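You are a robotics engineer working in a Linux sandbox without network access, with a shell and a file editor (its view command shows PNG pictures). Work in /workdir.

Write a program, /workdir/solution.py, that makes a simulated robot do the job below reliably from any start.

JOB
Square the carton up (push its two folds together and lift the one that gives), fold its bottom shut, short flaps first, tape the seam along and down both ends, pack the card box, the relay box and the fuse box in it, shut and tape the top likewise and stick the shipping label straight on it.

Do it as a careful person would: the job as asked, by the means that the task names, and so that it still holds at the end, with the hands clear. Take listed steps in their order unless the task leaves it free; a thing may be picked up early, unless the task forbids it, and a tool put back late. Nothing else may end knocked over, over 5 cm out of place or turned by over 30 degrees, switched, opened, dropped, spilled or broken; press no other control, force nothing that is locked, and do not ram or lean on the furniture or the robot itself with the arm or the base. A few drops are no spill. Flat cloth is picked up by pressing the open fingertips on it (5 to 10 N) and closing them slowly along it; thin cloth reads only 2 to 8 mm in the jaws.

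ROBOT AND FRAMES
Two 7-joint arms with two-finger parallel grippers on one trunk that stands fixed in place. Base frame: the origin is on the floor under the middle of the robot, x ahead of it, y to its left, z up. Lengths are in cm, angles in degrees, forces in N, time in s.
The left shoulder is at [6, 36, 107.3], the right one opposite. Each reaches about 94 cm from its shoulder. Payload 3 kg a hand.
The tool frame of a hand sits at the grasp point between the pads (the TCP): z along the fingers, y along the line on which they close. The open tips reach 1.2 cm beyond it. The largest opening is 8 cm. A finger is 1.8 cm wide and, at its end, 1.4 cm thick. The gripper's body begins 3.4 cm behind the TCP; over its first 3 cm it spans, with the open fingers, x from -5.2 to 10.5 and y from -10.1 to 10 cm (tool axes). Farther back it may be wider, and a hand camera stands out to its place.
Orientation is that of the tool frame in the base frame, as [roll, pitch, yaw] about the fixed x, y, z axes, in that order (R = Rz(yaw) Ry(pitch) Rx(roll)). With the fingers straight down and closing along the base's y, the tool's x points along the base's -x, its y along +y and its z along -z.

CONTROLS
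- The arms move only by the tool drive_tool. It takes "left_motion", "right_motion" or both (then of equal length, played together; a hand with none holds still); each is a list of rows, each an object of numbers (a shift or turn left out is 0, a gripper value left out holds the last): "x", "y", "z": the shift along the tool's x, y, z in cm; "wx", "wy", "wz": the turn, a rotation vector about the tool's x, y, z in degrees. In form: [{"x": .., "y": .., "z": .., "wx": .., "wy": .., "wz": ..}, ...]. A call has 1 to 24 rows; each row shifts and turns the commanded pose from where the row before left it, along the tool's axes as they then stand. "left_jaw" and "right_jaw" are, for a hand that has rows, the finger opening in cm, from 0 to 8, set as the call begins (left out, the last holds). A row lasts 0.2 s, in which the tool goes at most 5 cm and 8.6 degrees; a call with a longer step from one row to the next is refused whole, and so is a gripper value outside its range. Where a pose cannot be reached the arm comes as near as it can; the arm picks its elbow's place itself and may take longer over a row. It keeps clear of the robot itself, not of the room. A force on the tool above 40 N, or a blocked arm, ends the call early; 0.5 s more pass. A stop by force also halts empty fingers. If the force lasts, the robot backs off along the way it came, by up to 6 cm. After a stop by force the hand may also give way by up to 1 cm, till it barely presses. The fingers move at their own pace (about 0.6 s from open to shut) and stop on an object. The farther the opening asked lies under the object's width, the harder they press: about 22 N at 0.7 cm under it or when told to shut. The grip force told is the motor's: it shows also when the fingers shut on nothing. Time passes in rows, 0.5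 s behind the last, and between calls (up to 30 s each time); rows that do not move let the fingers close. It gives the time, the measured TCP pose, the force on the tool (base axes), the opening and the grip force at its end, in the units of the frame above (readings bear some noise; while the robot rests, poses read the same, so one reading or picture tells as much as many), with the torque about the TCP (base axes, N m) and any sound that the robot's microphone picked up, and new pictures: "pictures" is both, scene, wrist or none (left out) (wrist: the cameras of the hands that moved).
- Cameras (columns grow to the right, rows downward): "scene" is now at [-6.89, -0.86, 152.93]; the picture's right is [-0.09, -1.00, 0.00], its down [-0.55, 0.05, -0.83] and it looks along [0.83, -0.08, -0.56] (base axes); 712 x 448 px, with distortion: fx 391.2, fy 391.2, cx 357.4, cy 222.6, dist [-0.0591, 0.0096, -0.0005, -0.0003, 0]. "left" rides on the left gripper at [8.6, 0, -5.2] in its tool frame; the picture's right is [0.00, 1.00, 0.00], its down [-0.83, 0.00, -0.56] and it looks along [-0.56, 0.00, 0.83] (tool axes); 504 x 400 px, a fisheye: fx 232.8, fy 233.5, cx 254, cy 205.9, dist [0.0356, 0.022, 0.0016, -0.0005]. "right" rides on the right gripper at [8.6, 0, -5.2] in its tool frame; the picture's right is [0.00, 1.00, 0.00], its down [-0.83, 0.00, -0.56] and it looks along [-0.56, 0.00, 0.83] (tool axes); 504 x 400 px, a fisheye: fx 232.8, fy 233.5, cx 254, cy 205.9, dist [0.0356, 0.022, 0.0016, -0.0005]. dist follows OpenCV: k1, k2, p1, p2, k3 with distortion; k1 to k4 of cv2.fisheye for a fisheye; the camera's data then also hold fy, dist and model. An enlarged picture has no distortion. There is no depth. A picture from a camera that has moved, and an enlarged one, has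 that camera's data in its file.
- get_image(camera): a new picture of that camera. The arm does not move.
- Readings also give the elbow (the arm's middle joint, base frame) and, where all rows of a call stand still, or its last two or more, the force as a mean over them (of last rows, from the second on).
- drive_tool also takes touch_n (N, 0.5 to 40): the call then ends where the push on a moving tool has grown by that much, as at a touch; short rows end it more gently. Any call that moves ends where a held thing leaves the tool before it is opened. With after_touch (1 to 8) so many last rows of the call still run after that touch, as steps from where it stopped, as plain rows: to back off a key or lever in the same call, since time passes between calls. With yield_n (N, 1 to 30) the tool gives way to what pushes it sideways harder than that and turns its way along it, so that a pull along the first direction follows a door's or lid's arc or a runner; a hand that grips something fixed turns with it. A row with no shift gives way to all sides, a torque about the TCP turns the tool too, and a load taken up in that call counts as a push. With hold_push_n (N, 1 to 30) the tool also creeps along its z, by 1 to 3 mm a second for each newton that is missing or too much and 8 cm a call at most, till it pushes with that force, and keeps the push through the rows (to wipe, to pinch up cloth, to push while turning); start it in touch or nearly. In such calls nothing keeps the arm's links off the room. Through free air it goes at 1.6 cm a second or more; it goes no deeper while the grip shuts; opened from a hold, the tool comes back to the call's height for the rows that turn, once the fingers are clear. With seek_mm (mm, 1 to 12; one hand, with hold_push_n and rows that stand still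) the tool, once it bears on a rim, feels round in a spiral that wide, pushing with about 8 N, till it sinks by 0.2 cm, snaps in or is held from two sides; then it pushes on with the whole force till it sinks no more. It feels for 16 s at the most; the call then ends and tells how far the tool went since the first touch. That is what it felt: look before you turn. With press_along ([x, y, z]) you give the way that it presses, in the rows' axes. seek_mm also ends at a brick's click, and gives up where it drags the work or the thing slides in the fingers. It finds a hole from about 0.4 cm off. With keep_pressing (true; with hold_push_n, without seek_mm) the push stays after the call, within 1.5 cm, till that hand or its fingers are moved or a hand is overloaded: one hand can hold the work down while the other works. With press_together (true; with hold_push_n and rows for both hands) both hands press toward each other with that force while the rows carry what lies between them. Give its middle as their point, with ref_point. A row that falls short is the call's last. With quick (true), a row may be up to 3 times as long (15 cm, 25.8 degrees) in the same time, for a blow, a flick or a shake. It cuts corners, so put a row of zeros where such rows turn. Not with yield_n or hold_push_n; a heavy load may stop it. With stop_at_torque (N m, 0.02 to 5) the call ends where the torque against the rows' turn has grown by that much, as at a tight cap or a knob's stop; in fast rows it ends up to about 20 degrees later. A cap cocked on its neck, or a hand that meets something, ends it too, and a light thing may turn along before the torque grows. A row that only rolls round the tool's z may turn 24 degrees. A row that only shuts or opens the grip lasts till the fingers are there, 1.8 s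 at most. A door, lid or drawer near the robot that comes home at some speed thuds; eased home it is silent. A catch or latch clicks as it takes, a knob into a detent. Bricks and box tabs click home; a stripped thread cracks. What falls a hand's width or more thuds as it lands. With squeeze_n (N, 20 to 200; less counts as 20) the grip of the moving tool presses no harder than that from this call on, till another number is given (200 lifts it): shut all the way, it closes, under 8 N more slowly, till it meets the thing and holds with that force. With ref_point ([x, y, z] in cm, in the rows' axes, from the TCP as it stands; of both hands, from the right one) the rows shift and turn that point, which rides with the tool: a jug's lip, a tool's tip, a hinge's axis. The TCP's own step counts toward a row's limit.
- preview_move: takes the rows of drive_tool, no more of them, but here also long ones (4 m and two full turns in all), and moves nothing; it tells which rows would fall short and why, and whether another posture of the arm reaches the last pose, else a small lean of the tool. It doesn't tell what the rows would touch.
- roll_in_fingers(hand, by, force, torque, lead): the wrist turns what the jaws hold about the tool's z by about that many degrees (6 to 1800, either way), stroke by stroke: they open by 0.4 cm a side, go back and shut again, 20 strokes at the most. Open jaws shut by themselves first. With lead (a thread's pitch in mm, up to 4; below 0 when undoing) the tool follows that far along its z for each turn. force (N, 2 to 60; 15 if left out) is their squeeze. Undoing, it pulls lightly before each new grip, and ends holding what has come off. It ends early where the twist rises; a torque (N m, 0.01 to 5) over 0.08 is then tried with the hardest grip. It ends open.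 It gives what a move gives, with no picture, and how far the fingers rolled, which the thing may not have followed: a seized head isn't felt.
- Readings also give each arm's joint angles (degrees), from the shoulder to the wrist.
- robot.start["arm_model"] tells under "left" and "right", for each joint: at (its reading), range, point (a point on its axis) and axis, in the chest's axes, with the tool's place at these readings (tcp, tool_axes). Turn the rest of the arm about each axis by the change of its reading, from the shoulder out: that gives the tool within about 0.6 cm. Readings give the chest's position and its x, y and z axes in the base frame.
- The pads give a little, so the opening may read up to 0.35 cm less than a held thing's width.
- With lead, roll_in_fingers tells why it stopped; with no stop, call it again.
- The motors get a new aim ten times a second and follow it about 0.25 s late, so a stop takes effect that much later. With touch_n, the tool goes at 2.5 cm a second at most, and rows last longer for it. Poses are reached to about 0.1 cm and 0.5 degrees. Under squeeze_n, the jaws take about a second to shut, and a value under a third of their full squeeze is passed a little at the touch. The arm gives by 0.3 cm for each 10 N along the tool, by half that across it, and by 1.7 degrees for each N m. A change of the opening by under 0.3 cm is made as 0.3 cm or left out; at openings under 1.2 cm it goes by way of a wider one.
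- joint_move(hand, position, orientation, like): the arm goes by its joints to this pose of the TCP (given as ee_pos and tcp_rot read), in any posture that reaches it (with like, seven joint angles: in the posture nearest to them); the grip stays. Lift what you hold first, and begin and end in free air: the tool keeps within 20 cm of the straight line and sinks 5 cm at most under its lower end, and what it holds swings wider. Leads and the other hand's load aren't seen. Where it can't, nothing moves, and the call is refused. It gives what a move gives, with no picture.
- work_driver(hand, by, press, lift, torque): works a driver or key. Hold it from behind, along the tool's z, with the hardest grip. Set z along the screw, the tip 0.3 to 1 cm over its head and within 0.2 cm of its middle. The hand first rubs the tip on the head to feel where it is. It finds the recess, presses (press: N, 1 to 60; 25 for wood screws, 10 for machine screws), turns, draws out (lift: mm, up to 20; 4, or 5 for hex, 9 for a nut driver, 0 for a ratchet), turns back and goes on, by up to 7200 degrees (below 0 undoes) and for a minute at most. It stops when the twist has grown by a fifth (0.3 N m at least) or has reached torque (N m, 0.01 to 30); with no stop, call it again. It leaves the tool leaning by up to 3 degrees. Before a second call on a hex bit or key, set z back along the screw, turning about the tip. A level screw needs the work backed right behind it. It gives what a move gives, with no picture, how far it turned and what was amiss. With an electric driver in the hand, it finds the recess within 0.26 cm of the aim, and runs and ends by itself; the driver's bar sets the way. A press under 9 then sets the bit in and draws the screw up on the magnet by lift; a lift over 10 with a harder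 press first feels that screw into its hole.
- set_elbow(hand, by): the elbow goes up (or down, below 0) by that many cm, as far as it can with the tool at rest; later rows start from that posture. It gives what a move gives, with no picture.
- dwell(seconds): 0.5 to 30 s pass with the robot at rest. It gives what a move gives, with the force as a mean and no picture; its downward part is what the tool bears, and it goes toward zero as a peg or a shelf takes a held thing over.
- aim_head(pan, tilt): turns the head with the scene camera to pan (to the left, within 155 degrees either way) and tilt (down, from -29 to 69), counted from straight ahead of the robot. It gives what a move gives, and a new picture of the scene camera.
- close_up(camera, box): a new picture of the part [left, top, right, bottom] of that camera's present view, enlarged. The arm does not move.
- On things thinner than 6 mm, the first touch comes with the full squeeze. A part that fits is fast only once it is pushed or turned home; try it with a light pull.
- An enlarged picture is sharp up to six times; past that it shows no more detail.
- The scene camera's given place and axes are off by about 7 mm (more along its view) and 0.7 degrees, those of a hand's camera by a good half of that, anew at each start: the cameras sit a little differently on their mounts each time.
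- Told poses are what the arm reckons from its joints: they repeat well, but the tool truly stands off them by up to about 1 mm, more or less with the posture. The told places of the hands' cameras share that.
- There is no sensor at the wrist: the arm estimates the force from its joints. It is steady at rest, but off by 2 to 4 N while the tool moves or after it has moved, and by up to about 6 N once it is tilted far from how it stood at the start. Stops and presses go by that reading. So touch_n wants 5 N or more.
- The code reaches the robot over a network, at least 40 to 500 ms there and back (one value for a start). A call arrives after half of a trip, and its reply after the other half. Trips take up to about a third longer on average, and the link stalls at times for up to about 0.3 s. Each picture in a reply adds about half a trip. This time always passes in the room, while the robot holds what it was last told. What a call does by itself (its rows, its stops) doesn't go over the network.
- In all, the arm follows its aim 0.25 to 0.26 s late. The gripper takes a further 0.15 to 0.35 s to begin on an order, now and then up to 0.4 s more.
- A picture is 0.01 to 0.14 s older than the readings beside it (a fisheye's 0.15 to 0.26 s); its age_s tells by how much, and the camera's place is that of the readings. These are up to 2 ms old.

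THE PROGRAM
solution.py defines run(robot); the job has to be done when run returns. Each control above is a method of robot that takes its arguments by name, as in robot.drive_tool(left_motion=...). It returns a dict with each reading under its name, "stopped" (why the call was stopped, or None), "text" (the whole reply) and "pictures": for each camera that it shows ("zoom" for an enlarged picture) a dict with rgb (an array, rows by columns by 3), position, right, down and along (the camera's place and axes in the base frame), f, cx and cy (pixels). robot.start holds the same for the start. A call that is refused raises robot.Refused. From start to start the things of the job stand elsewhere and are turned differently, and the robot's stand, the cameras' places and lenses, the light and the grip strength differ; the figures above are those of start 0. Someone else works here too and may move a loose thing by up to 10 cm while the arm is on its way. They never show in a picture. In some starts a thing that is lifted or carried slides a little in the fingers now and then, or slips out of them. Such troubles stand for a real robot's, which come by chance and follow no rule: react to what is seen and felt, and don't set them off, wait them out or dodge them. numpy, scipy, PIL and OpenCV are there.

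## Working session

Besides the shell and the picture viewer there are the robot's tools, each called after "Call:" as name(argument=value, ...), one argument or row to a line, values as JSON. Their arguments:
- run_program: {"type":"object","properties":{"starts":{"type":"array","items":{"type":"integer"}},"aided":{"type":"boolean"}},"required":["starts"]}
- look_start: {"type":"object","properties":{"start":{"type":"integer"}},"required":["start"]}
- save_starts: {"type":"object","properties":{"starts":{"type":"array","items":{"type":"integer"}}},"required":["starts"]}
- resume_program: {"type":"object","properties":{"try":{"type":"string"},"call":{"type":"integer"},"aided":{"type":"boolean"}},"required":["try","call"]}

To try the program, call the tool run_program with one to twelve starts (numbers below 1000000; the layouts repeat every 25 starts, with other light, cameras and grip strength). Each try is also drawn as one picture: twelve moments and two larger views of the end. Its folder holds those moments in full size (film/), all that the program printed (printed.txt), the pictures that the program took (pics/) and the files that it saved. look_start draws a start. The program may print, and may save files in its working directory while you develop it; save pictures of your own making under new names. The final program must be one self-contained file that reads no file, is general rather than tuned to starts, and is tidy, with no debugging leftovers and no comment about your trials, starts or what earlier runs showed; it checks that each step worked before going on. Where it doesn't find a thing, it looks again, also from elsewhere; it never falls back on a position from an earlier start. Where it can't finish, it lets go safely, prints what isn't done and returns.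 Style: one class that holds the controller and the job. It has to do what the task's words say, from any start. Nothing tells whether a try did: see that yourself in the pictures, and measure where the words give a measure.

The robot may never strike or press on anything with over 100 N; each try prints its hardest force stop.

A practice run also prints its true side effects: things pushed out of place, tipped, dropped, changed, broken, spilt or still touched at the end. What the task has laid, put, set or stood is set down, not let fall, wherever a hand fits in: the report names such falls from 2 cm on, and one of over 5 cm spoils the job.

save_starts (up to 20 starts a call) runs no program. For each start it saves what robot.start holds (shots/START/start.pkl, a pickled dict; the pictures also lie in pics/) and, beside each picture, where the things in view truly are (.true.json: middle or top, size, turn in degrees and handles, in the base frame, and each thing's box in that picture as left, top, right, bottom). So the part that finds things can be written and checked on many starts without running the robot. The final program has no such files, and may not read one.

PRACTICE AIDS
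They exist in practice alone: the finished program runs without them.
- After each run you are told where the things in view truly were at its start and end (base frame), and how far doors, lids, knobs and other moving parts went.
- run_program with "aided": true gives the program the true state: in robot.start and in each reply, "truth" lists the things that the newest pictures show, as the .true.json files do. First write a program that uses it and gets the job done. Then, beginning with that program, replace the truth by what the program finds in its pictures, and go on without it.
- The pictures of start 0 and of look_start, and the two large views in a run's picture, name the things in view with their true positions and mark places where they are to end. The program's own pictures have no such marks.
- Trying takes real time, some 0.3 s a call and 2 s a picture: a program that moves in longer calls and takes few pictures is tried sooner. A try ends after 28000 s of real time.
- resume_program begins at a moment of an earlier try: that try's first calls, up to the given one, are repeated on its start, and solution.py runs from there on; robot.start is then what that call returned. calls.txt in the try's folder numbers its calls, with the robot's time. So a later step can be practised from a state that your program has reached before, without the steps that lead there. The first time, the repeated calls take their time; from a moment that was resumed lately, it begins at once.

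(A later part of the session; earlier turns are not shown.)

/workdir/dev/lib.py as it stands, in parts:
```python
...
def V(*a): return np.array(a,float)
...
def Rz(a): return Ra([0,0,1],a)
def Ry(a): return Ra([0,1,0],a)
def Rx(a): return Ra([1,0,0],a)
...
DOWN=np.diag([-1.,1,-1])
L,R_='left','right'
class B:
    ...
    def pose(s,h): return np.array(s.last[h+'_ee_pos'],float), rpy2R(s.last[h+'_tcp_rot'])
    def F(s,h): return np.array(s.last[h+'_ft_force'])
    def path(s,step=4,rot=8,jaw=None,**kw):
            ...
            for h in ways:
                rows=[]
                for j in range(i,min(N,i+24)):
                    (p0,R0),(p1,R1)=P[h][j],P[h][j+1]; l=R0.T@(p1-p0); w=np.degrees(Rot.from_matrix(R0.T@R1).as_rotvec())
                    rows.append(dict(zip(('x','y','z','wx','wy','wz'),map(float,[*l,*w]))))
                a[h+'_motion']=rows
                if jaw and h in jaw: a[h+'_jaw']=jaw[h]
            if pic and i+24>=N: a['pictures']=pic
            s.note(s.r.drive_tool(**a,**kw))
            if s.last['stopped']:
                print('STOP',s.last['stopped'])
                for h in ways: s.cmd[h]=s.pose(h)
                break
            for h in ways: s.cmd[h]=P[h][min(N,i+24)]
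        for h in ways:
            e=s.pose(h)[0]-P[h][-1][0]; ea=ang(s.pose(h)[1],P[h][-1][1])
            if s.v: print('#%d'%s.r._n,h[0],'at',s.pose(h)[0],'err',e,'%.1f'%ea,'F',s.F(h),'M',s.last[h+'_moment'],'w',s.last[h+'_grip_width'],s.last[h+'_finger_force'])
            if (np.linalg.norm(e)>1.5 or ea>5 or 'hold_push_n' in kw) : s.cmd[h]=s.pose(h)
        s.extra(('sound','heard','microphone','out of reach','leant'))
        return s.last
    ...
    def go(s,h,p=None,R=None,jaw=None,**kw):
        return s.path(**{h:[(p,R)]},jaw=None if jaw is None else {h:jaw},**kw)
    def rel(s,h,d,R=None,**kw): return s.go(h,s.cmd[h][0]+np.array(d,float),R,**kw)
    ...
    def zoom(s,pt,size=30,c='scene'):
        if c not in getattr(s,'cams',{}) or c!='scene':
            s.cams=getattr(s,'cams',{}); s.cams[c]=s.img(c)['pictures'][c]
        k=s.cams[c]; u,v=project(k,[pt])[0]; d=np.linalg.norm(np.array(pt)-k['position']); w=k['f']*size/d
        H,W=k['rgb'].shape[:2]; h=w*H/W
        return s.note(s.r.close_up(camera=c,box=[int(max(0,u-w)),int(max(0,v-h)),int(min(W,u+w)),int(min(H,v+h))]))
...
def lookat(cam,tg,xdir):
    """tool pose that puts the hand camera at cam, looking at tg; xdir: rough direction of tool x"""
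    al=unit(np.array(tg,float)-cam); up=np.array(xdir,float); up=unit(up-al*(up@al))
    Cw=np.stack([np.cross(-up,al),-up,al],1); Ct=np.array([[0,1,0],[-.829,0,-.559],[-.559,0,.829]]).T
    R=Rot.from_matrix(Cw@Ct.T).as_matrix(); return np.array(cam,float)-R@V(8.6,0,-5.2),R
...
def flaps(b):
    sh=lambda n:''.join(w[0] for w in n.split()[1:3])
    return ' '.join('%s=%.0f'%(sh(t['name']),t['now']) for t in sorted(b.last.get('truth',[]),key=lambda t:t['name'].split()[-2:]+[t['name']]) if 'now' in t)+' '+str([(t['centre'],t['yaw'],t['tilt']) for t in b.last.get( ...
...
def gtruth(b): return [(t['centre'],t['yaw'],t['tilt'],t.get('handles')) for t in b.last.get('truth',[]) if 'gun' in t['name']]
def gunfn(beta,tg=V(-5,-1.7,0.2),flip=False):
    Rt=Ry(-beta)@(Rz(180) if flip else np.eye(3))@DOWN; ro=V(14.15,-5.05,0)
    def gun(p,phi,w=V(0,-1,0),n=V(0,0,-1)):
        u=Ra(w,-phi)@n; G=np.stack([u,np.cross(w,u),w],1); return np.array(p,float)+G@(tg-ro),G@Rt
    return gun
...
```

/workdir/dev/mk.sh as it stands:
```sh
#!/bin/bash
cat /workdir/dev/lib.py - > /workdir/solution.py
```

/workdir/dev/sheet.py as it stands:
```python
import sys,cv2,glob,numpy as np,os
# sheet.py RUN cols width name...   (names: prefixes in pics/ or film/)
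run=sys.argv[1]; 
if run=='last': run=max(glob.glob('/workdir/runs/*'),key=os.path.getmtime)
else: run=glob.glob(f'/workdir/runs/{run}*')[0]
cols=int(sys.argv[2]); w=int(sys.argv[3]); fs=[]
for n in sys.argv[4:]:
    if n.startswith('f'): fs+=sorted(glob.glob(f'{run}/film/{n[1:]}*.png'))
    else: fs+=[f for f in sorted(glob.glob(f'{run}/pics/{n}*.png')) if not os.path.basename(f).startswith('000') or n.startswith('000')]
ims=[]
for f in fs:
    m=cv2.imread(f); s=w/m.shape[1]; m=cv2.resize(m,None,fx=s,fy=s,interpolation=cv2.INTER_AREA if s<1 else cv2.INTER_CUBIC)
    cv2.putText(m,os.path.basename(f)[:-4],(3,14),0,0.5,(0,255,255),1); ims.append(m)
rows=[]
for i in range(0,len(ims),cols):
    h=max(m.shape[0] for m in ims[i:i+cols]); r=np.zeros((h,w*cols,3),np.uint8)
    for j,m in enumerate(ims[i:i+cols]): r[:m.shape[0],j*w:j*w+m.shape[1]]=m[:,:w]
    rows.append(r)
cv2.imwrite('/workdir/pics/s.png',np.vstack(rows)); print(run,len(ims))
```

View /workdir/pics/s.png

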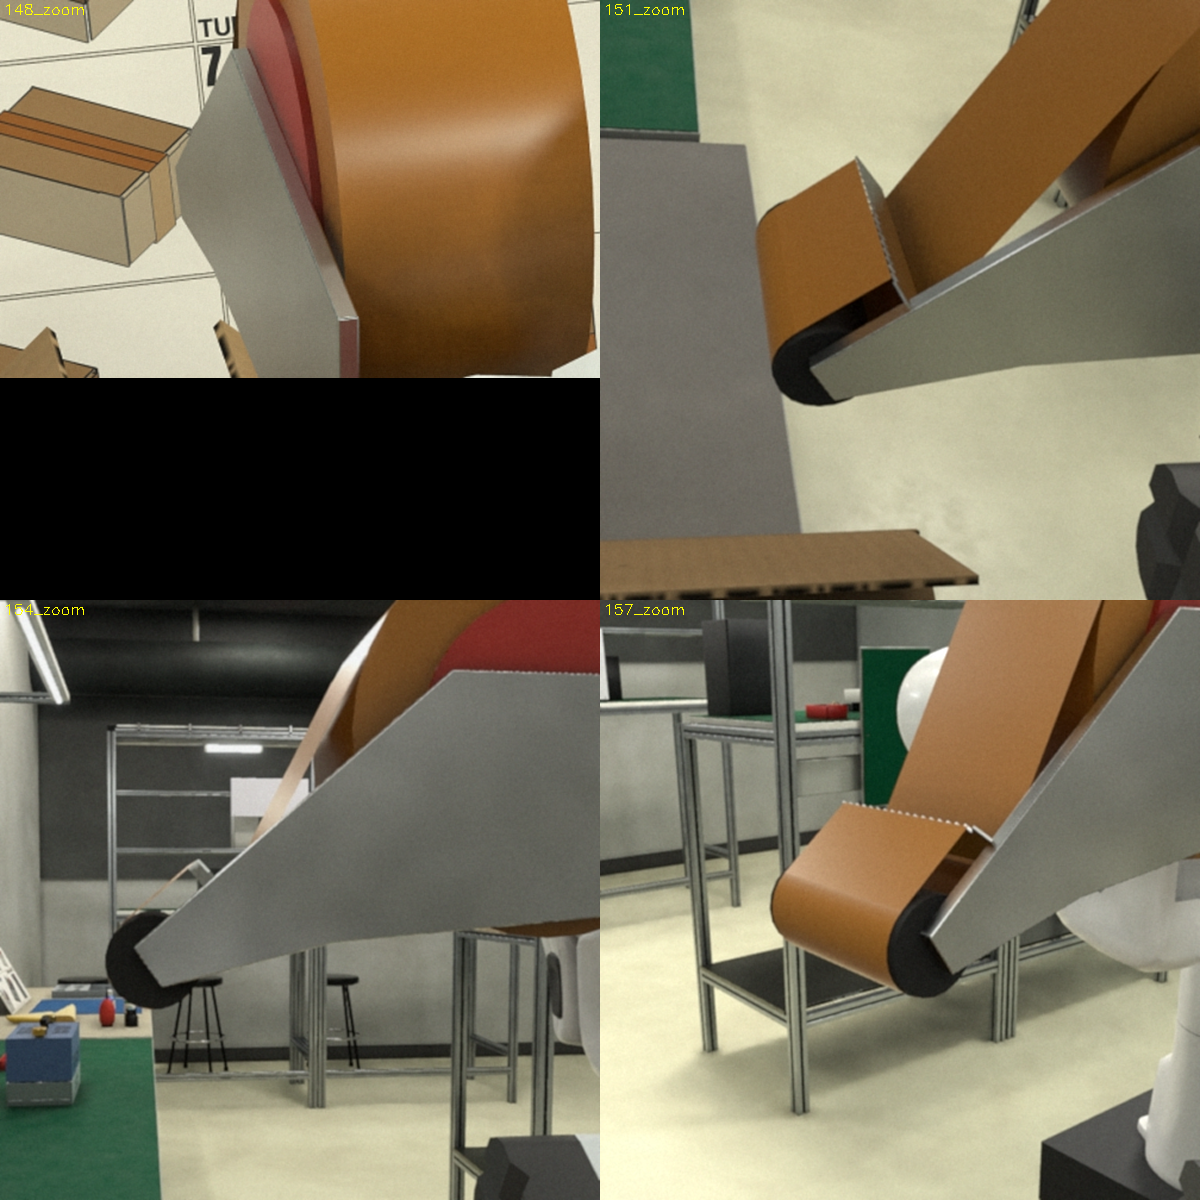

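```bash
cd /workdir; dev/mk.sh <<'E'
def run(robot):
    b=B(robot); b.v=False; gun=gunfn(16); Y=-14.1
    RL=Rz(-50)@Ry(-32)@DOWN; hp=lambda z:(V(58.5,Y,z)-RL@V(.9,0,1.15),RL)
    b.go(L,*hp(104),jaw=8); b.go(L,*hp(92.5),step=1,pictures='scene'); print(b.F(L),flaps(b))
    b.go(R_,*gun([76,Y,99],0),pictures='both'); print(gtruth(b),b.F(R_))
    def top(phi,z):
        b.go(R_,*gun([75,Y,96],phi),step=1); b.go(R_,*gun([75,Y,z],phi),step=.4); f=b.F(R_)
        b.go(R_,*gun([68,Y,z],phi),step=.7); f2=b.F(R_); b.go(R_,*gun([68,Y,97],phi),step=.7); print(phi,f,f2,b.F(R_)); b.zoom([72,Y,94],11)
    top(0,93.2); top(25,93.2); print(gtruth(b))
    n=V(-1,0,0); G=lambda x,z,phi=-88:gun([x,Y,z],phi,n=n)
    b.go(R_,*G(78,97)); b.go(R_,*G(81,97)); b.go(R_,*G(81,87),step=2); print(b.F(R_),b.pose(R_)[0]-b.cmd[R_][0])
    for x in (79.8,79.3,78.8): b.go(R_,*G(x,87),step=.3); print(x,b.F(R_),b.F(L))
    b.go(R_,*G(78.8,92.5),step=.7); print(b.F(R_),b.F(L))
    b.path(right=[G(78.5,93.3),G(77.7,93.6),G(70,93.6)],step=.7); print(b.F(R_),b.F(L)); b.go(R_,*G(70,97),step=.7); print(b.F(R_));b.zoom([72,Y,94],11);  print(gtruth(b))
E
```

```text
(no output)
```

Call:
resume_program(
  try="024_start10",
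  call=103,
  aided=true,
)

```text
start 10: the program ran to its end; ended at 360 s after 24 calls; force stops 0; side effects: sp carton back bottom is still touched; sp carton front bottom is still touched; sp gun is still touched; picture: runs/028_start10/film.png
truly, at the start (base frame, cm): carton middle [73.8, -13.5, 74.2], turned -90.0 degrees; card box middle [68.3, 5.0, 75.8], turned 4.0 degrees; carton inside top [69.3, -13.5, 82.8], turned -90.0 degrees; relay box middle [65.6, 23.7, 75.4], turned 89.0 degrees; fuse box middle [79.4, 20.5, 75.6], turned 2.0 degrees; shipping label middle [86.8, 11.0, 81.5], turned -90.0 degrees; carton back bottom flap middle [64.4, -30.5, 75.2], turned to 0.0 degrees (shut 90.0, open 0.0); carton right bottom flap middle [64.8, -34.0, 74.5], turned to -0.0 degrees (shut 90.0, open 0.0); carton back wall middle [73.8, -30.5, 75.2], turned to 178.0 degrees (shut 90.0, open 0.0); carton front bottom flap middle [64.4, -13.5, 74.2], turned to 0.0 degrees (shut 90.0, open 0.0); carton left bottom flap middle [64.8, -10.0, 74.9], turned to 0.0 degrees (shut 90.0, open 0.0); carton left wall middle [73.8, -10.0, 74.9], turned to 2.0 degrees (shut 90.0, open 0.0); carton back top flap middle [83.2, -30.5, 75.2], turned to 0.0 degrees (shut 90.0, open 0.0); carton front top flap middle [83.2, -13.5, 74.2], turned to 0.0 degrees (shut 90.0, open 0.0); carton left top flap middle [82.8, -10.0, 74.9], turned to 0.0 degrees (shut 90.0, open 0.0); red tape gun middle [75.7, -55.6, 76.9], turned 10.0 degrees
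truly, at the end (base frame, cm): carton middle [66.5, -5.3, 87.6], turned 180.0 degrees; card box middle [68.0, 35.0, 75.8], turned 4.0 degrees; carton inside top [66.5, -14.0, 92.1], turned 180.0 degrees; relay box middle [65.6, 23.7, 75.4], turned 89.0 degrees; fuse box middle [79.4, 20.5, 75.6], turned 2.0 degrees; shipping label middle [86.8, 11.2, 81.5], turned -91.0 degrees; carton right bottom flap middle [58.3, -14.1, 92.1], turned to 92.3 degrees (shut 90.0, open 0.0); red tape gun middle [75.6, -14.0, 111.1], turned -176.0 degrees; carton right wall middle [54.0, -13.9, 87.6], turned to 87.7 degrees (shut 90.0, open 0.0); carton back bottom flap middle [65.8, -18.3, 92.7], turned to 90.3 degrees (shut 90.0, open 0.0); carton front bottom flap middle [66.5, -9.6, 92.7], turned to 90.4 degrees (shut 90.0, open 0.0); carton back wall middle [65.8, -22.7, 87.6], turned to 92.3 degrees (shut 90.0, open 0.0); carton left bottom flap middle [74.0, -13.9, 91.8], turned to 96.6 degrees (shut 90.0, open 0.0); carton right top flap middle [54.0, -13.9, 78.6], turned to 0.0 degrees (shut 90.0, open 0.0); carton back top flap middle [65.8, -22.6, 78.3], turned to 0.2 degrees (shut 90.0, open 0.0); carton front top flap middle [66.5, -5.6, 78.3], turned to 3.9 degrees (shut 90.0, open 0.0)
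truly, parts that move: carton back bottom flap turns from 90 (shut) to 0 (open) degrees: 0 at the start, 0 to 90.3 on the way, 90.3 at the end; carton right bottom flap turns from 90 (shut) to 0 (open) degrees: -0 at the start, -0 to 92.3 on the way, 92.3 at the end; carton back wall turns from 90 (shut) to 0 (open) degrees: 178 at the start, 92.3 to 178 on the way, 92.3 at the end; carton front bottom flap turns from 90 (shut) to 0 (open) degrees: 0 at the start, 0 to 90.4 on the way, 90.4 at the end; carton left bottom flap turns from 90 (shut) to 0 (open) degrees: 0 at the start, 0 to 96.6 on the way, 96.6 at the end; carton left wall turns from 90 (shut) to 0 (open) degrees: 2 at the start, 2 to 87.7 on the way, 87.7 at the end; carton back top flap turns from 90 (shut) to 0 (open) degrees: 0 at the start, -0.1 to 1.6 on the way, 0.2 at the end; carton front top flap turns from 90 (shut) to 0 (open) degrees: 0 at the start, 0 to 4.3 on the way, 3.9 at the end
[ 2.8  0.6 10. ] bw=92 bb=89 fb=89 lb=97 rb=92 rw=88 bt=-0 ft=4 rt=0 [([66.5, -5.3, 87.6], 180.0, 90)]
[([81.0, -14.0, 113.4], 21.0, 90, [[79.2, -14.0, 122.8]])] [ 0.7  0.6 -4. ]
   > heard: rip
   > heard: rip, rip
0 [3.1 1.1 8. ] [3.6 1.6 9.6] [ 1.3  0.8 -5.9]
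   > right hand out of reach, approached as far as the arm can: row 14 (row 14: the arm is stretched; short by 0.4 cm and 1.0 degrees)
   > right hand out of reach, approached as far as the arm can: row 2 (row 2: the arm is stretched; short by 0.5 cm and 1.0 degrees)
   > heard: rip
25 [ 1.7  1.3 -4.5] [3.3 1.6 5.5] [ 1.3  1.7 -4.2]
[([78.7, -14.1, 107.8], -179.0, 90, [[81.1, -14.0, 117.0]])]
   > heard: snap
[ 1.6  1.7 -3.9] [-0.03 -0.03  0.01]
79.8 [ 2.7  1.3 -4.9] [ 1.9 -0.1  7.4]
79.3 [ 5.3  1.  -5.3] [1.9 0.  7.1]
78.8 [ 7.3  1.7 -4.9] [0.2 1.3 7.6]
[ 5.   0.9 -4.7] [0.6 0.9 7.3]
   > heard: rip, rip, rip
[4.4 1.5 3.8] [1.8 0.1 6.7]
[ 1.5  1.7 -5.5]
[([75.6, -14.0, 111.1], -175.0, 90, [[74.2, -14.0, 120.5]])]
```

```bash
cd /workdir; tail -26 runs/028*/calls.txt | tr '\n' ';'; python3 dev/sheet.py last 3 500 '*zoom'
```

```text
102 311.1 s drive_tool;103 314.2 s drive_tool;104 316.3 s drive_tool;105 319.4 s drive_tool;106 323.6 s drive_tool;107 326.1 s drive_tool;108 328.2 s drive_tool;109 331.0 s drive_tool;110 332.9 s drive_tool;111 333.1 s get_image;112 333.4 s close_up;113 337.3 s drive_tool;114 338.5 s drive_tool;115 341.0 s drive_tool;116 342.9 s drive_tool;117 343.1 s close_up;118 344.6 s drive_tool;119 345.8 s drive_tool;120 347.5 s drive_tool;121 349.1 s drive_tool;122 350.2 s drive_tool;123 351.3 s drive_tool;124 353.6 s drive_tool;125 357.4 s drive_tool;126 359.1 s drive_tool;127 359.3 s close_up;/workdir/runs/028_start10 3
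```

View /workdir/pics/s.png

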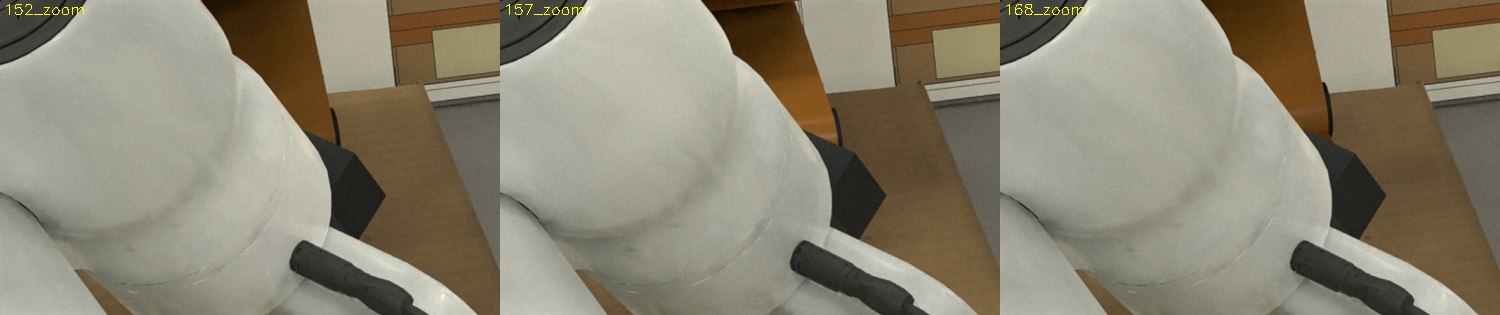

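```bash
cd /workdir
dev/mk.sh <<'E'
def run(robot):
    b=B(robot); b.v=False
    b.rel(L,[-3,3,8],step=1,pictures='scene'); print(flaps(b),b.F(R_))
    b.go(L,V(52,16,104)); b.zoom([72,-14,94],10)
    b.go(L,*lookat(V(72,6,104),V(73,-14,93),V(0,0,1)),pictures='both'); b.zoom([73,-14,94],10,L)
    b.go(L,*lookat(V(86,3,101),V(78,-14,91),V(0,0,1)),pictures='both'); b.zoom([78,-14,91],10,L)
E
```

```text
(no output)
```

Call:
resume_program(
  try="028_start10",
  call=127,
  aided=true,
)

```text
start 10: the program ran to its end; ended at 374 s after 10 calls; force stops 0; side effects: sp gun is still touched; picture: runs/029_start10/film.png
truly, at the start (base frame, cm): carton middle [73.8, -13.5, 74.2], turned -90.0 degrees; card box middle [68.3, 5.0, 75.8], turned 4.0 degrees; carton inside top [69.3, -13.5, 82.8], turned -90.0 degrees; relay box middle [65.6, 23.7, 75.4], turned 89.0 degrees; fuse box middle [79.4, 20.5, 75.6], turned 2.0 degrees; shipping label middle [86.8, 11.0, 81.5], turned -90.0 degrees; carton back bottom flap middle [64.4, -30.5, 75.2], turned to 0.0 degrees (shut 90.0, open 0.0); carton right bottom flap middle [64.8, -34.0, 74.5], turned to -0.0 degrees (shut 90.0, open 0.0); carton back wall middle [73.8, -30.5, 75.2], turned to 178.0 degrees (shut 90.0, open 0.0); carton front bottom flap middle [64.4, -13.5, 74.2], turned to 0.0 degrees (shut 90.0, open 0.0); carton left bottom flap middle [64.8, -10.0, 74.9], turned to 0.0 degrees (shut 90.0, open 0.0); carton left wall middle [73.8, -10.0, 74.9], turned to 2.0 degrees (shut 90.0, open 0.0); carton back top flap middle [83.2, -30.5, 75.2], turned to 0.0 degrees (shut 90.0, open 0.0); carton front top flap middle [83.2, -13.5, 74.2], turned to 0.0 degrees (shut 90.0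, open 0.0); carton left top flap middle [82.8, -10.0, 74.9], turned to 0.0 degrees (shut 90.0, open 0.0); red tape gun middle [75.7, -55.6, 76.9], turned 10.0 degrees
truly, at the end (base frame, cm): carton middle [66.5, -5.3, 87.6], turned 180.0 degrees; card box middle [68.0, 35.0, 75.8], turned 4.0 degrees; carton inside top [66.4, -14.0, 92.1], turned 180.0 degrees; relay box middle [65.6, 23.7, 75.4], turned 89.0 degrees; fuse box middle [79.4, 20.5, 75.6], turned 2.0 degrees; shipping label middle [86.8, 11.2, 81.5], turned -91.0 degrees; red tape gun middle [75.7, -14.1, 111.1], turned -175.0 degrees; carton left bottom flap middle [74.0, -13.9, 91.8], turned to 96.5 degrees (shut 90.0, open 0.0); carton left wall middle [78.3, -14.1, 87.6], turned to 87.7 degrees (shut 90.0, open 0.0); carton front bottom flap middle [66.4, -9.6, 92.7], turned to 90.4 degrees (shut 90.0, open 0.0); carton left top flap middle [78.3, -14.1, 78.7], turned to 0.0 degrees (shut 90.0, open 0.0); carton front top flap middle [66.5, -5.5, 78.3], turned to 2.0 degrees (shut 90.0, open 0.0); carton back bottom flap middle [65.8, -18.4, 92.7], turned to 90.3 degrees (shut 90.0, open 0.0); label feeder middle [89.4, 11.1, 77.7], turned -91.0 degrees; carton right bottom flap middle [58.2, -14.1, 92.1], turned to 92.3 degrees (shut 90.0, open 0.0); carton back wall middle [65.8, -22.7, 87.6], turned to 92.3 degrees (shut 90.0, open 0.0)
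truly, parts that move: carton back bottom flap turns from 90 (shut) to 0 (open) degrees: 0 at the start, 0 to 90.3 on the way, 90.3 at the end; carton right bottom flap turns from 90 (shut) to 0 (open) degrees: -0 at the start, -0 to 92.3 on the way, 92.3 at the end; carton back wall turns from 90 (shut) to 0 (open) degrees: 178 at the start, 92.3 to 178 on the way, 92.3 at the end; carton front bottom flap turns from 90 (shut) to 0 (open) degrees: 0 at the start, 0 to 90.4 on the way, 90.4 at the end; carton left bottom flap turns from 90 (shut) to 0 (open) degrees: 0 at the start, 0 to 96.6 on the way, 96.5 at the end; carton left wall turns from 90 (shut) to 0 (open) degrees: 2 at the start, 2 to 87.7 on the way, 87.7 at the end; carton back top flap turns from 90 (shut) to 0 (open) degrees: 0 at the start, -0.1 to 1.6 on the way, 0.2 at the end; carton front top flap turns from 90 (shut) to 0 (open) degrees: 0 at the start, 0 to 4.3 on the way, 2 at the end
bw=92 bb=90 fb=90 lb=96 rb=92 lw=88 rw=88 ft=2 rt=0 [([66.5, -5.3, 87.6], 180.0, 90)] [ 1.4  0.8 -5. ]
   > left hand out of reach, approached as far as the arm can: row 3 (row 3: the arm is stretched; short by 2.2 cm and 5.0 degrees)
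```

```bash
cd /workdir; python3 dev/sheet.py last 3 520 '*zoom'
```

```text
/workdir/runs/029_start10 4
```

View /workdir/pics/s.png

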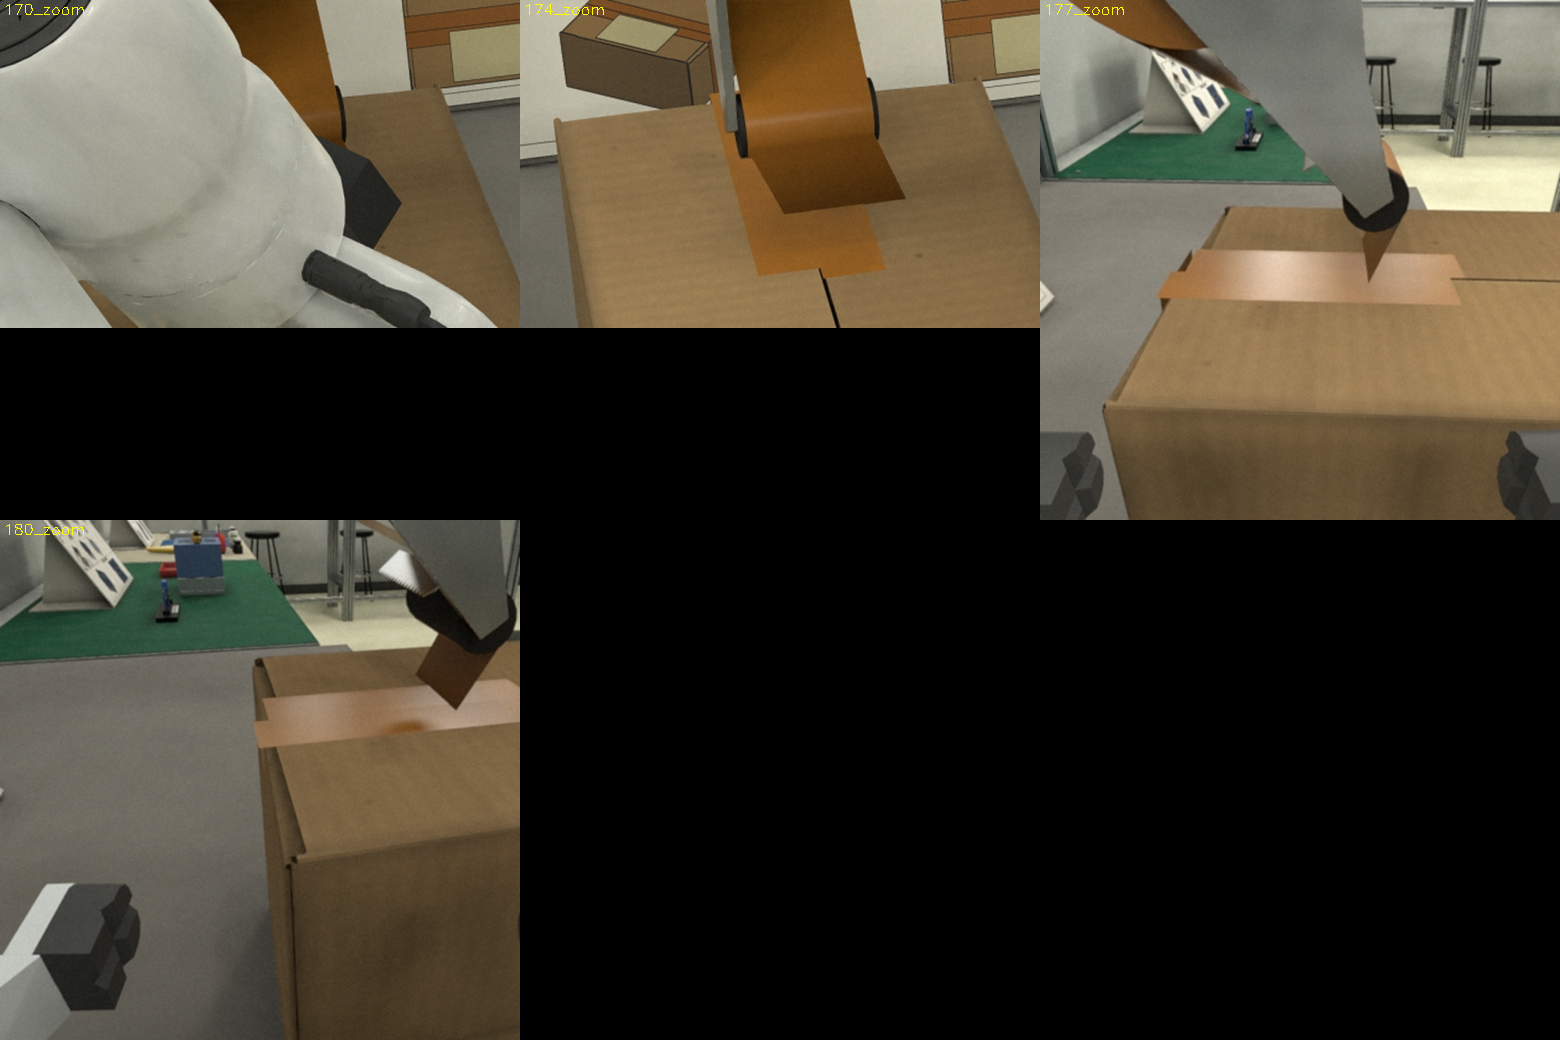

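```bash
cd /workdir
cat >> dev/lib.py <<'E'
def heard(b): return ' '.join(l.split('heard:')[1].strip() for l in b.last['text'].split('\n') if 'heard:' in l)
E
sed -i "s/s.extra(('sound','heard','microphone','out of reach','leant'))/s.extra(('out of reach','leant'))/; s/^            s.note(s.r.drive_tool(\*\*a,\*\*kw))/            s.note(s.r.drive_tool(**a,**kw)); s.snd=getattr(s,'snd','')+heard(s)+'|'/" dev/lib.py
tail -1 runs/029*/calls.txt
dev/mk.sh <<'E'
def run(robot):
    b=B(robot); b.v=False; gun=gunfn(16); Y=-14.1
    b.go(L,V(55,20,108),DOWN)
    def cut(x,phi=2):
        for d in range(1,12):
            b.snd=''; b.go(R_,*gun([x+d,Y,97],phi),step=1)
            if 'snap' in b.snd: return d
    print('cut',cut(70))
    def trial(phi,z,tilt=0,off=0):
        w=Rx(tilt)@V(0,-1,0); n=Rx(tilt)@V(0,0,-1); G=lambda x,z:gun([x,Y+off,z+2.5*abs(math.sin(math.radians(tilt)))],phi,w,n)
        b.go(R_,*G(72,96.5),step=2); b.go(R_,*G(72,94.8),step=1); f0=b.F(R_); b.snd=''; b.go(R_,*G(72,z),step=.4); f=b.F(R_)-f0
        b.go(R_,*G(69,z),step=.7); f2=b.F(R_)-f0; b.go(R_,*G(66,97),step=1); s=b.snd
        c=None
        if 'rip' in s: b.go(R_,*gun([66,Y,97],2)); c=(b.snd,cut(66)) if 'snap' not in b.snd else 'early'
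        print(phi,z,tilt,off,f,f2,s,c)
    for a in ((0,93.95),(0,93.75),(0,93.55),(0,93.2,6),(0,93.2,0,1.5),(-45,92.8),(-70,92.3)): trial(*a)
    print(gtruth(b))
E
```

```text
137 373.6 s close_up
```

Call:
resume_program(
  try="029_start10",
  call=137,
  aided=true,
)

```text
start 10: the program ran to its end; ended at 502 s after 106 calls; force stops 0; side effects: sp gun is still touched; picture: runs/030_start10/film.png
truly, at the start (base frame, cm): carton middle [73.8, -13.5, 74.2], turned -90.0 degrees; card box middle [68.3, 5.0, 75.8], turned 4.0 degrees; carton inside top [69.3, -13.5, 82.8], turned -90.0 degrees; relay box middle [65.6, 23.7, 75.4], turned 89.0 degrees; fuse box middle [79.4, 20.5, 75.6], turned 2.0 degrees; shipping label middle [86.8, 11.0, 81.5], turned -90.0 degrees; carton back bottom flap middle [64.4, -30.5, 75.2], turned to 0.0 degrees (shut 90.0, open 0.0); carton right bottom flap middle [64.8, -34.0, 74.5], turned to -0.0 degrees (shut 90.0, open 0.0); carton back wall middle [73.8, -30.5, 75.2], turned to 178.0 degrees (shut 90.0, open 0.0); carton front bottom flap middle [64.4, -13.5, 74.2], turned to 0.0 degrees (shut 90.0, open 0.0); carton left bottom flap middle [64.8, -10.0, 74.9], turned to 0.0 degrees (shut 90.0, open 0.0); carton left wall middle [73.8, -10.0, 74.9], turned to 2.0 degrees (shut 90.0, open 0.0); carton back top flap middle [83.2, -30.5, 75.2], turned to 0.0 degrees (shut 90.0, open 0.0); carton front top flap middle [83.2, -13.5, 74.2], turned to 0.0 degrees (shut 90.0, open 0.0); carton left top flap middle [82.8, -10.0, 74.9], turned to 0.0 degrees (shut 90.0, open 0.0); red tape gun middle [75.7, -55.6, 76.9], turned 10.0 degrees
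truly, at the end (base frame, cm): carton middle [66.5, -5.4, 87.6], turned 180.0 degrees; card box middle [68.0, 35.0, 75.8], turned 4.0 degrees; carton inside top [66.4, -14.0, 92.1], turned 180.0 degrees; relay box middle [65.6, 23.7, 75.4], turned 89.0 degrees; fuse box middle [79.4, 20.5, 75.6], turned 2.0 degrees; shipping label middle [86.8, 11.2, 81.5], turned -91.0 degrees; red tape gun middle [82.7, -14.1, 110.9], turned -161.0 degrees; carton left bottom flap middle [74.0, -13.9, 91.8], turned to 96.5 degrees (shut 90.0, open 0.0); carton front bottom flap middle [66.4, -9.7, 92.7], turned to 90.4 degrees (shut 90.0, open 0.0); carton back bottom flap middle [65.8, -18.4, 92.7], turned to 90.3 degrees (shut 90.0, open 0.0); carton left wall middle [78.3, -14.1, 87.6], turned to 87.7 degrees (shut 90.0, open 0.0); carton right bottom flap middle [58.2, -14.2, 92.2], turned to 92.3 degrees (shut 90.0, open 0.0); carton back wall middle [65.8, -22.7, 87.6], turned to 92.3 degrees (shut 90.0, open 0.0); carton left top flap middle [78.3, -14.1, 78.7], turned to 0.0 degrees (shut 90.0, open 0.0); carton right wall middle [53.9, -14.0, 87.6], turned to 87.7 degrees (shut 90.0, open 0.0); carton front top flap middle [66.5, -5.5, 78.3], turned to 1.8 degrees (shut 90.0, open 0.0)
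truly, parts that move: carton back bottom flap turns from 90 (shut) to 0 (open) degrees: 0 at the start, 0 to 90.3 on the way, 90.3 at the end; carton right bottom flap turns from 90 (shut) to 0 (open) degrees: -0 at the start, -0 to 92.3 on the way, 92.3 at the end; carton back wall turns from 90 (shut) to 0 (open) degrees: 178 at the start, 92.3 to 178 on the way, 92.3 at the end; carton front bottom flap turns from 90 (shut) to 0 (open) degrees: 0 at the start, 0 to 90.4 on the way, 90.4 at the end; carton left bottom flap turns from 90 (shut) to 0 (open) degrees: 0 at the start, 0 to 96.6 on the way, 96.5 at the end; carton left wall turns from 90 (shut) to 0 (open) degrees: 2 at the start, 2 to 87.7 on the way, 87.7 at the end; carton back top flap turns from 90 (shut) to 0 (open) degrees: 0 at the start, 0 to 0.4 on the way, 0.4 at the end; carton front top flap turns from 90 (shut) to 0 (open) degrees: 0 at the start, 0 to 3.9 on the way, 1.8 at the end
cut 9
0 93.95 0 0 [-0.8  0.1  0.7] [0.6 0.1 0.4] ||| None
0 93.75 0 0 [ 0.  -0.3  3.1] [0.9 0.4 6. ] rip|rip|| ('rip|rip|||', None)
0 93.55 0 0 [0.5 0.6 7.9] [2.3 1.6 8.4] rip|rip|| ('rip|rip|||', None)
0 93.2 6 0 [ 2.1 -0.7 15.7] [ 3.2  0.2 16.1] rip|rip|| ('rip|rip|||', None)
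0 93.2 0 1.5 [ 0.8 -1.  17.5] [ 2.9  0.7 16.3] rip|rip|| ('rip|rip|||', None)
-45 92.8 0 0 [-1.3  0.8 12.4] [0.7 0.9 7.5] snap, rip|rip|rip| early
-70 92.3 0 0 [0.6 0.  9.2] [2.4 0.2 6.5] rip|rip|| ('rip|rip||rip|', 11)
[([82.6, -14.1, 110.9], -161.0, 89, [[81.2, -14.0, 120.3]])]
```

```bash
cd /workdir
dev/mk.sh <<'E'
def run(robot):
    b=B(robot); b.v=False; gun=gunfn(16); Y=-14.1
    RL=Rx(-35)@Rz(-90)@DOWN; hp=lambda z:(V(70,-8.3,z)-RL@V(.9,0,1.15),RL)
    b.go(L,V(66,8,106),RL); b.go(L,*hp(96),jaw=6); b.go(L,*hp(92.4),step=1); print(b.F(L))
    G=lambda x,z,lean:gun([x,Y,z],-lean)
    def m(*w,**kw):
        b.snd=''; b.path(right=[G(*a) for a in w],step=1,rot=4,**kw); print(w[-1],b.F(R_),b.F(L),b.pose(R_)[0]-b.cmd[R_][0],b.snd,b.last['right_joint angles'])
    m((69,94.6,5),(69,93.5,5)); m((62,93.4,25)); m((55,93.2,45)); m((54,93.2,50),(53.6,92.9,55),(53.5,92,55)); m((53.5,89,55)); m((53.5,86.5,55))
    for lean in (48,42,36,30,24):
        m((53.5,86.5,lean))
        if 'snap' in b.snd: break
    m((50,86.5,lean)); m((48,100,lean)); b.go(R_,*gun([56,-36,105],0)); b.zoom([54,-14,90],12); print(gtruth(b),flaps(b))
E
```

```text
(no output)
```

Call:
resume_program(
  try="029_start10",
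  call=137,
  aided=true,
)

```text
start 10: the program ran to its end; ended at 406 s after 19 calls; force stops 0; side effects: sp gun is still touched; picture: runs/031_start10/film.png
truly, at the start (base frame, cm): carton middle [73.8, -13.5, 74.2], turned -90.0 degrees; card box middle [68.3, 5.0, 75.8], turned 4.0 degrees; carton inside top [69.3, -13.5, 82.8], turned -90.0 degrees; relay box middle [65.6, 23.7, 75.4], turned 89.0 degrees; fuse box middle [79.4, 20.5, 75.6], turned 2.0 degrees; shipping label middle [86.8, 11.0, 81.5], turned -90.0 degrees; carton back bottom flap middle [64.4, -30.5, 75.2], turned to 0.0 degrees (shut 90.0, open 0.0); carton right bottom flap middle [64.8, -34.0, 74.5], turned to -0.0 degrees (shut 90.0, open 0.0); carton back wall middle [73.8, -30.5, 75.2], turned to 178.0 degrees (shut 90.0, open 0.0); carton front bottom flap middle [64.4, -13.5, 74.2], turned to 0.0 degrees (shut 90.0, open 0.0); carton left bottom flap middle [64.8, -10.0, 74.9], turned to 0.0 degrees (shut 90.0, open 0.0); carton left wall middle [73.8, -10.0, 74.9], turned to 2.0 degrees (shut 90.0, open 0.0); carton back top flap middle [83.2, -30.5, 75.2], turned to 0.0 degrees (shut 90.0, open 0.0); carton front top flap middle [83.2, -13.5, 74.2], turned to 0.0 degrees (shut 90.0, open 0.0); carton left top flap middle [82.8, -10.0, 74.9], turned to 0.0 degrees (shut 90.0, open 0.0); red tape gun middle [75.7, -55.6, 76.9], turned 10.0 degrees
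truly, at the end (base frame, cm): carton middle [66.5, -5.7, 87.6], turned 180.0 degrees; card box middle [68.0, 35.0, 75.8], turned 4.0 degrees; carton inside top [66.4, -14.4, 92.1], turned 180.0 degrees; relay box middle [65.6, 23.7, 75.4], turned 89.0 degrees; fuse box middle [79.4, 20.5, 75.6], turned 2.0 degrees; shipping label middle [86.8, 11.2, 81.5], turned -91.0 degrees; red tape gun middle [61.0, -37.0, 118.4], turned -91.0 degrees; carton left bottom flap middle [74.0, -14.2, 91.8], turned to 96.5 degrees (shut 90.0, open 0.0); carton front bottom flap middle [66.4, -10.0, 92.7], turned to 90.4 degrees (shut 90.0, open 0.0); carton left wall middle [78.3, -14.4, 87.6], turned to 87.7 degrees (shut 90.0, open 0.0); carton front top flap middle [66.5, -5.7, 78.3], turned to -0.3 degrees (shut 90.0, open 0.0); carton left top flap middle [78.3, -14.4, 78.7], turned to 0.0 degrees (shut 90.0, open 0.0); carton back bottom flap middle [65.8, -18.7, 92.7], turned to 90.3 degrees (shut 90.0, open 0.0); label feeder middle [89.4, 11.1, 77.7], turned -91.0 degrees; carton right bottom flap middle [58.2, -14.5, 92.1], turned to 92.3 degrees (shut 90.0, open 0.0); carton back wall middle [65.8, -23.0, 87.6], turned to 92.3 degrees (shut 90.0, open 0.0)
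truly, parts that move: carton back bottom flap turns from 90 (shut) to 0 (open) degrees: 0 at the start, 0 to 90.4 on the way, 90.3 at the end; carton right bottom flap turns from 90 (shut) to 0 (open) degrees: -0 at the start, -0 to 92.3 on the way, 92.3 at the end; carton back wall turns from 90 (shut) to 0 (open) degrees: 178 at the start, 92.3 to 178 on the way, 92.3 at the end; carton front bottom flap turns from 90 (shut) to 0 (open) degrees: 0 at the start, 0 to 90.4 on the way, 90.4 at the end; carton left bottom flap turns from 90 (shut) to 0 (open) degrees: 0 at the start, 0 to 96.5 on the way, 96.5 at the end; carton left wall turns from 90 (shut) to 0 (open) degrees: 2 at the start, 2 to 87.7 on the way, 87.7 at the end; carton back top flap turns from 90 (shut) to 0 (open) degrees: 0 at the start, 0 to 0 on the way, 0 at the end; carton front top flap turns from 90 (shut) to 0 (open) degrees: 0 at the start, -1.2 to 2 on the way, -0.3 at the end
   > left hand out of reach, approached as far as the arm can: row 1 (row 1: joint 2 at its end (1 is at the shoulder); short by 0.3 cm and 4.0 degrees)
   > left hand out of reach, approached as far as the arm can: row 1 (row 1: joint 2 at its end (1 is at the shoulder); short by 0.4 cm and 7.0 degrees)
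   > left hand out of reach, approached as far as the arm can: row 1 (row 1: the arm is stretched; short by 0.4 cm and 7.0 degrees)
[ 3.4 -2.3 -0.3]
(69, 93.5, 5) [1.7 1.4 3.9] [ 2.3 -0.8  0.7] [-0.01  0.01  0.35] | [-29.5, 24.9, 39.6, 99.1, 65.2, 67.5, 61.1]
(62, 93.4, 25) [3.5 1.  6.6] [ 2.6 -1.8 -0.5] [0.11 0.02 0.31] rip, rip| [-36.6, -4.8, 41.0, 131.1, 88.0, 74.2, 27.1]
(55, 93.2, 45) [1.8 0.7 3.2] [ 2.7 -1.8 -0.1] [0.05 0.04 0.27] rip, rip| [-31.8, -31.6, 37.0, 158.5, 103.5, 85.4, 3.1]
(53.5, 92, 55) [1.6 0.9 6.9] [ 2.8 -2.1  0.4] [-0.01  0.03  0.33] | [-28.0, -35.4, 36.5, 167.9, 109.6, 87.2, -12.7]
(53.5, 89, 55) [-0.1  1.3  8. ] [ 2.7 -1.4  1.5] [-0.1   0.06  0.33] rip| [-30.3, -29.6, 39.6, 168.0, 110.5, 86.5, -19.5]
(53.5, 86.5, 55) [0.9 2.  7.9] [ 2.6 -0.8  1.9] [-0.04  0.1   0.42] | [-32.1, -23.2, 41.5, 167.3, 110.5, 85.0, -25.9]
(53.5, 86.5, 48) [0.  1.8 8.3] [ 2.9 -0.7  1.2] [-0.04  0.1   0.36] rip| [-32.2, -23.2, 40.6, 163.8, 107.5, 83.5, -15.6]
(53.5, 86.5, 42) [-0.3  1.   9.3] [2.5 0.  1. ] [ 0.09 -0.    0.41] | [-32.8, -22.0, 40.0, 160.2, 104.6, 82.1, -7.5]
(53.5, 86.5, 36) [-1.   0.9 11.1] [ 3.7 -1.7  0. ] [0.07 0.03 0.5 ] | [-35.1, -20.7, 41.5, 156.3, 101.7, 81.4, 0.4]
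(53.5, 86.5, 30) [ 1.5  2.  13.4] [ 2.4 -1.1  1. ] [0. 0. 0.] | [-36.0, -17.7, 41.7, 152.1, 98.5, 79.8, 7.2]
(53.5, 86.5, 24) [ 1.4  1.9 21.9] [ 2.7 -2.8  0.3] [ 0.07 -0.08  0.16] | [-36.9, -13.1, 42.0, 147.6, 94.2, 77.8, 16.9]
(50, 86.5, 24) [ 4.7  2.1 18.2] [ 2.7 -2.   0.1] [ 0.07 -0.1   0.31] | [-34.5, -20.9, 39.8, 153.8, 96.5, 81.6, 18.0]
(48, 100, 24) [ 2.4  1.1 -5.4] [ 2.1 -1.7 -0.1] [0. 0. 0.] snap| [-32.3, -36.4, 31.1, 148.6, 92.2, 92.0, 43.9]
[([61.0, -37.1, 118.4], -90.0, 76, [[59.3, -34.9, 127.5]])] bw=92 bb=90 fb=90 lb=96 rb=92 lw=88 ft=-0 lt=0 [([66.5, -5.7, 87.6], 180.0, 90)]
```

```bash
cd /workdir; tail -1 runs/031*/calls.txt; ls runs/031*/film; python3 dev/sheet.py last 2 600 '*zoom' f08 f09 f10
```

```text
156 405.9 s close_up
00_373s.png
01_373s.png
02_394s.png
03_394s.png
04_394s.png
05_394s.png
06_406s.png
07_406s.png
08_406s.png
09_406s.png
10_406s.png
11_406s.png
/workdir/runs/031_start10 5
```

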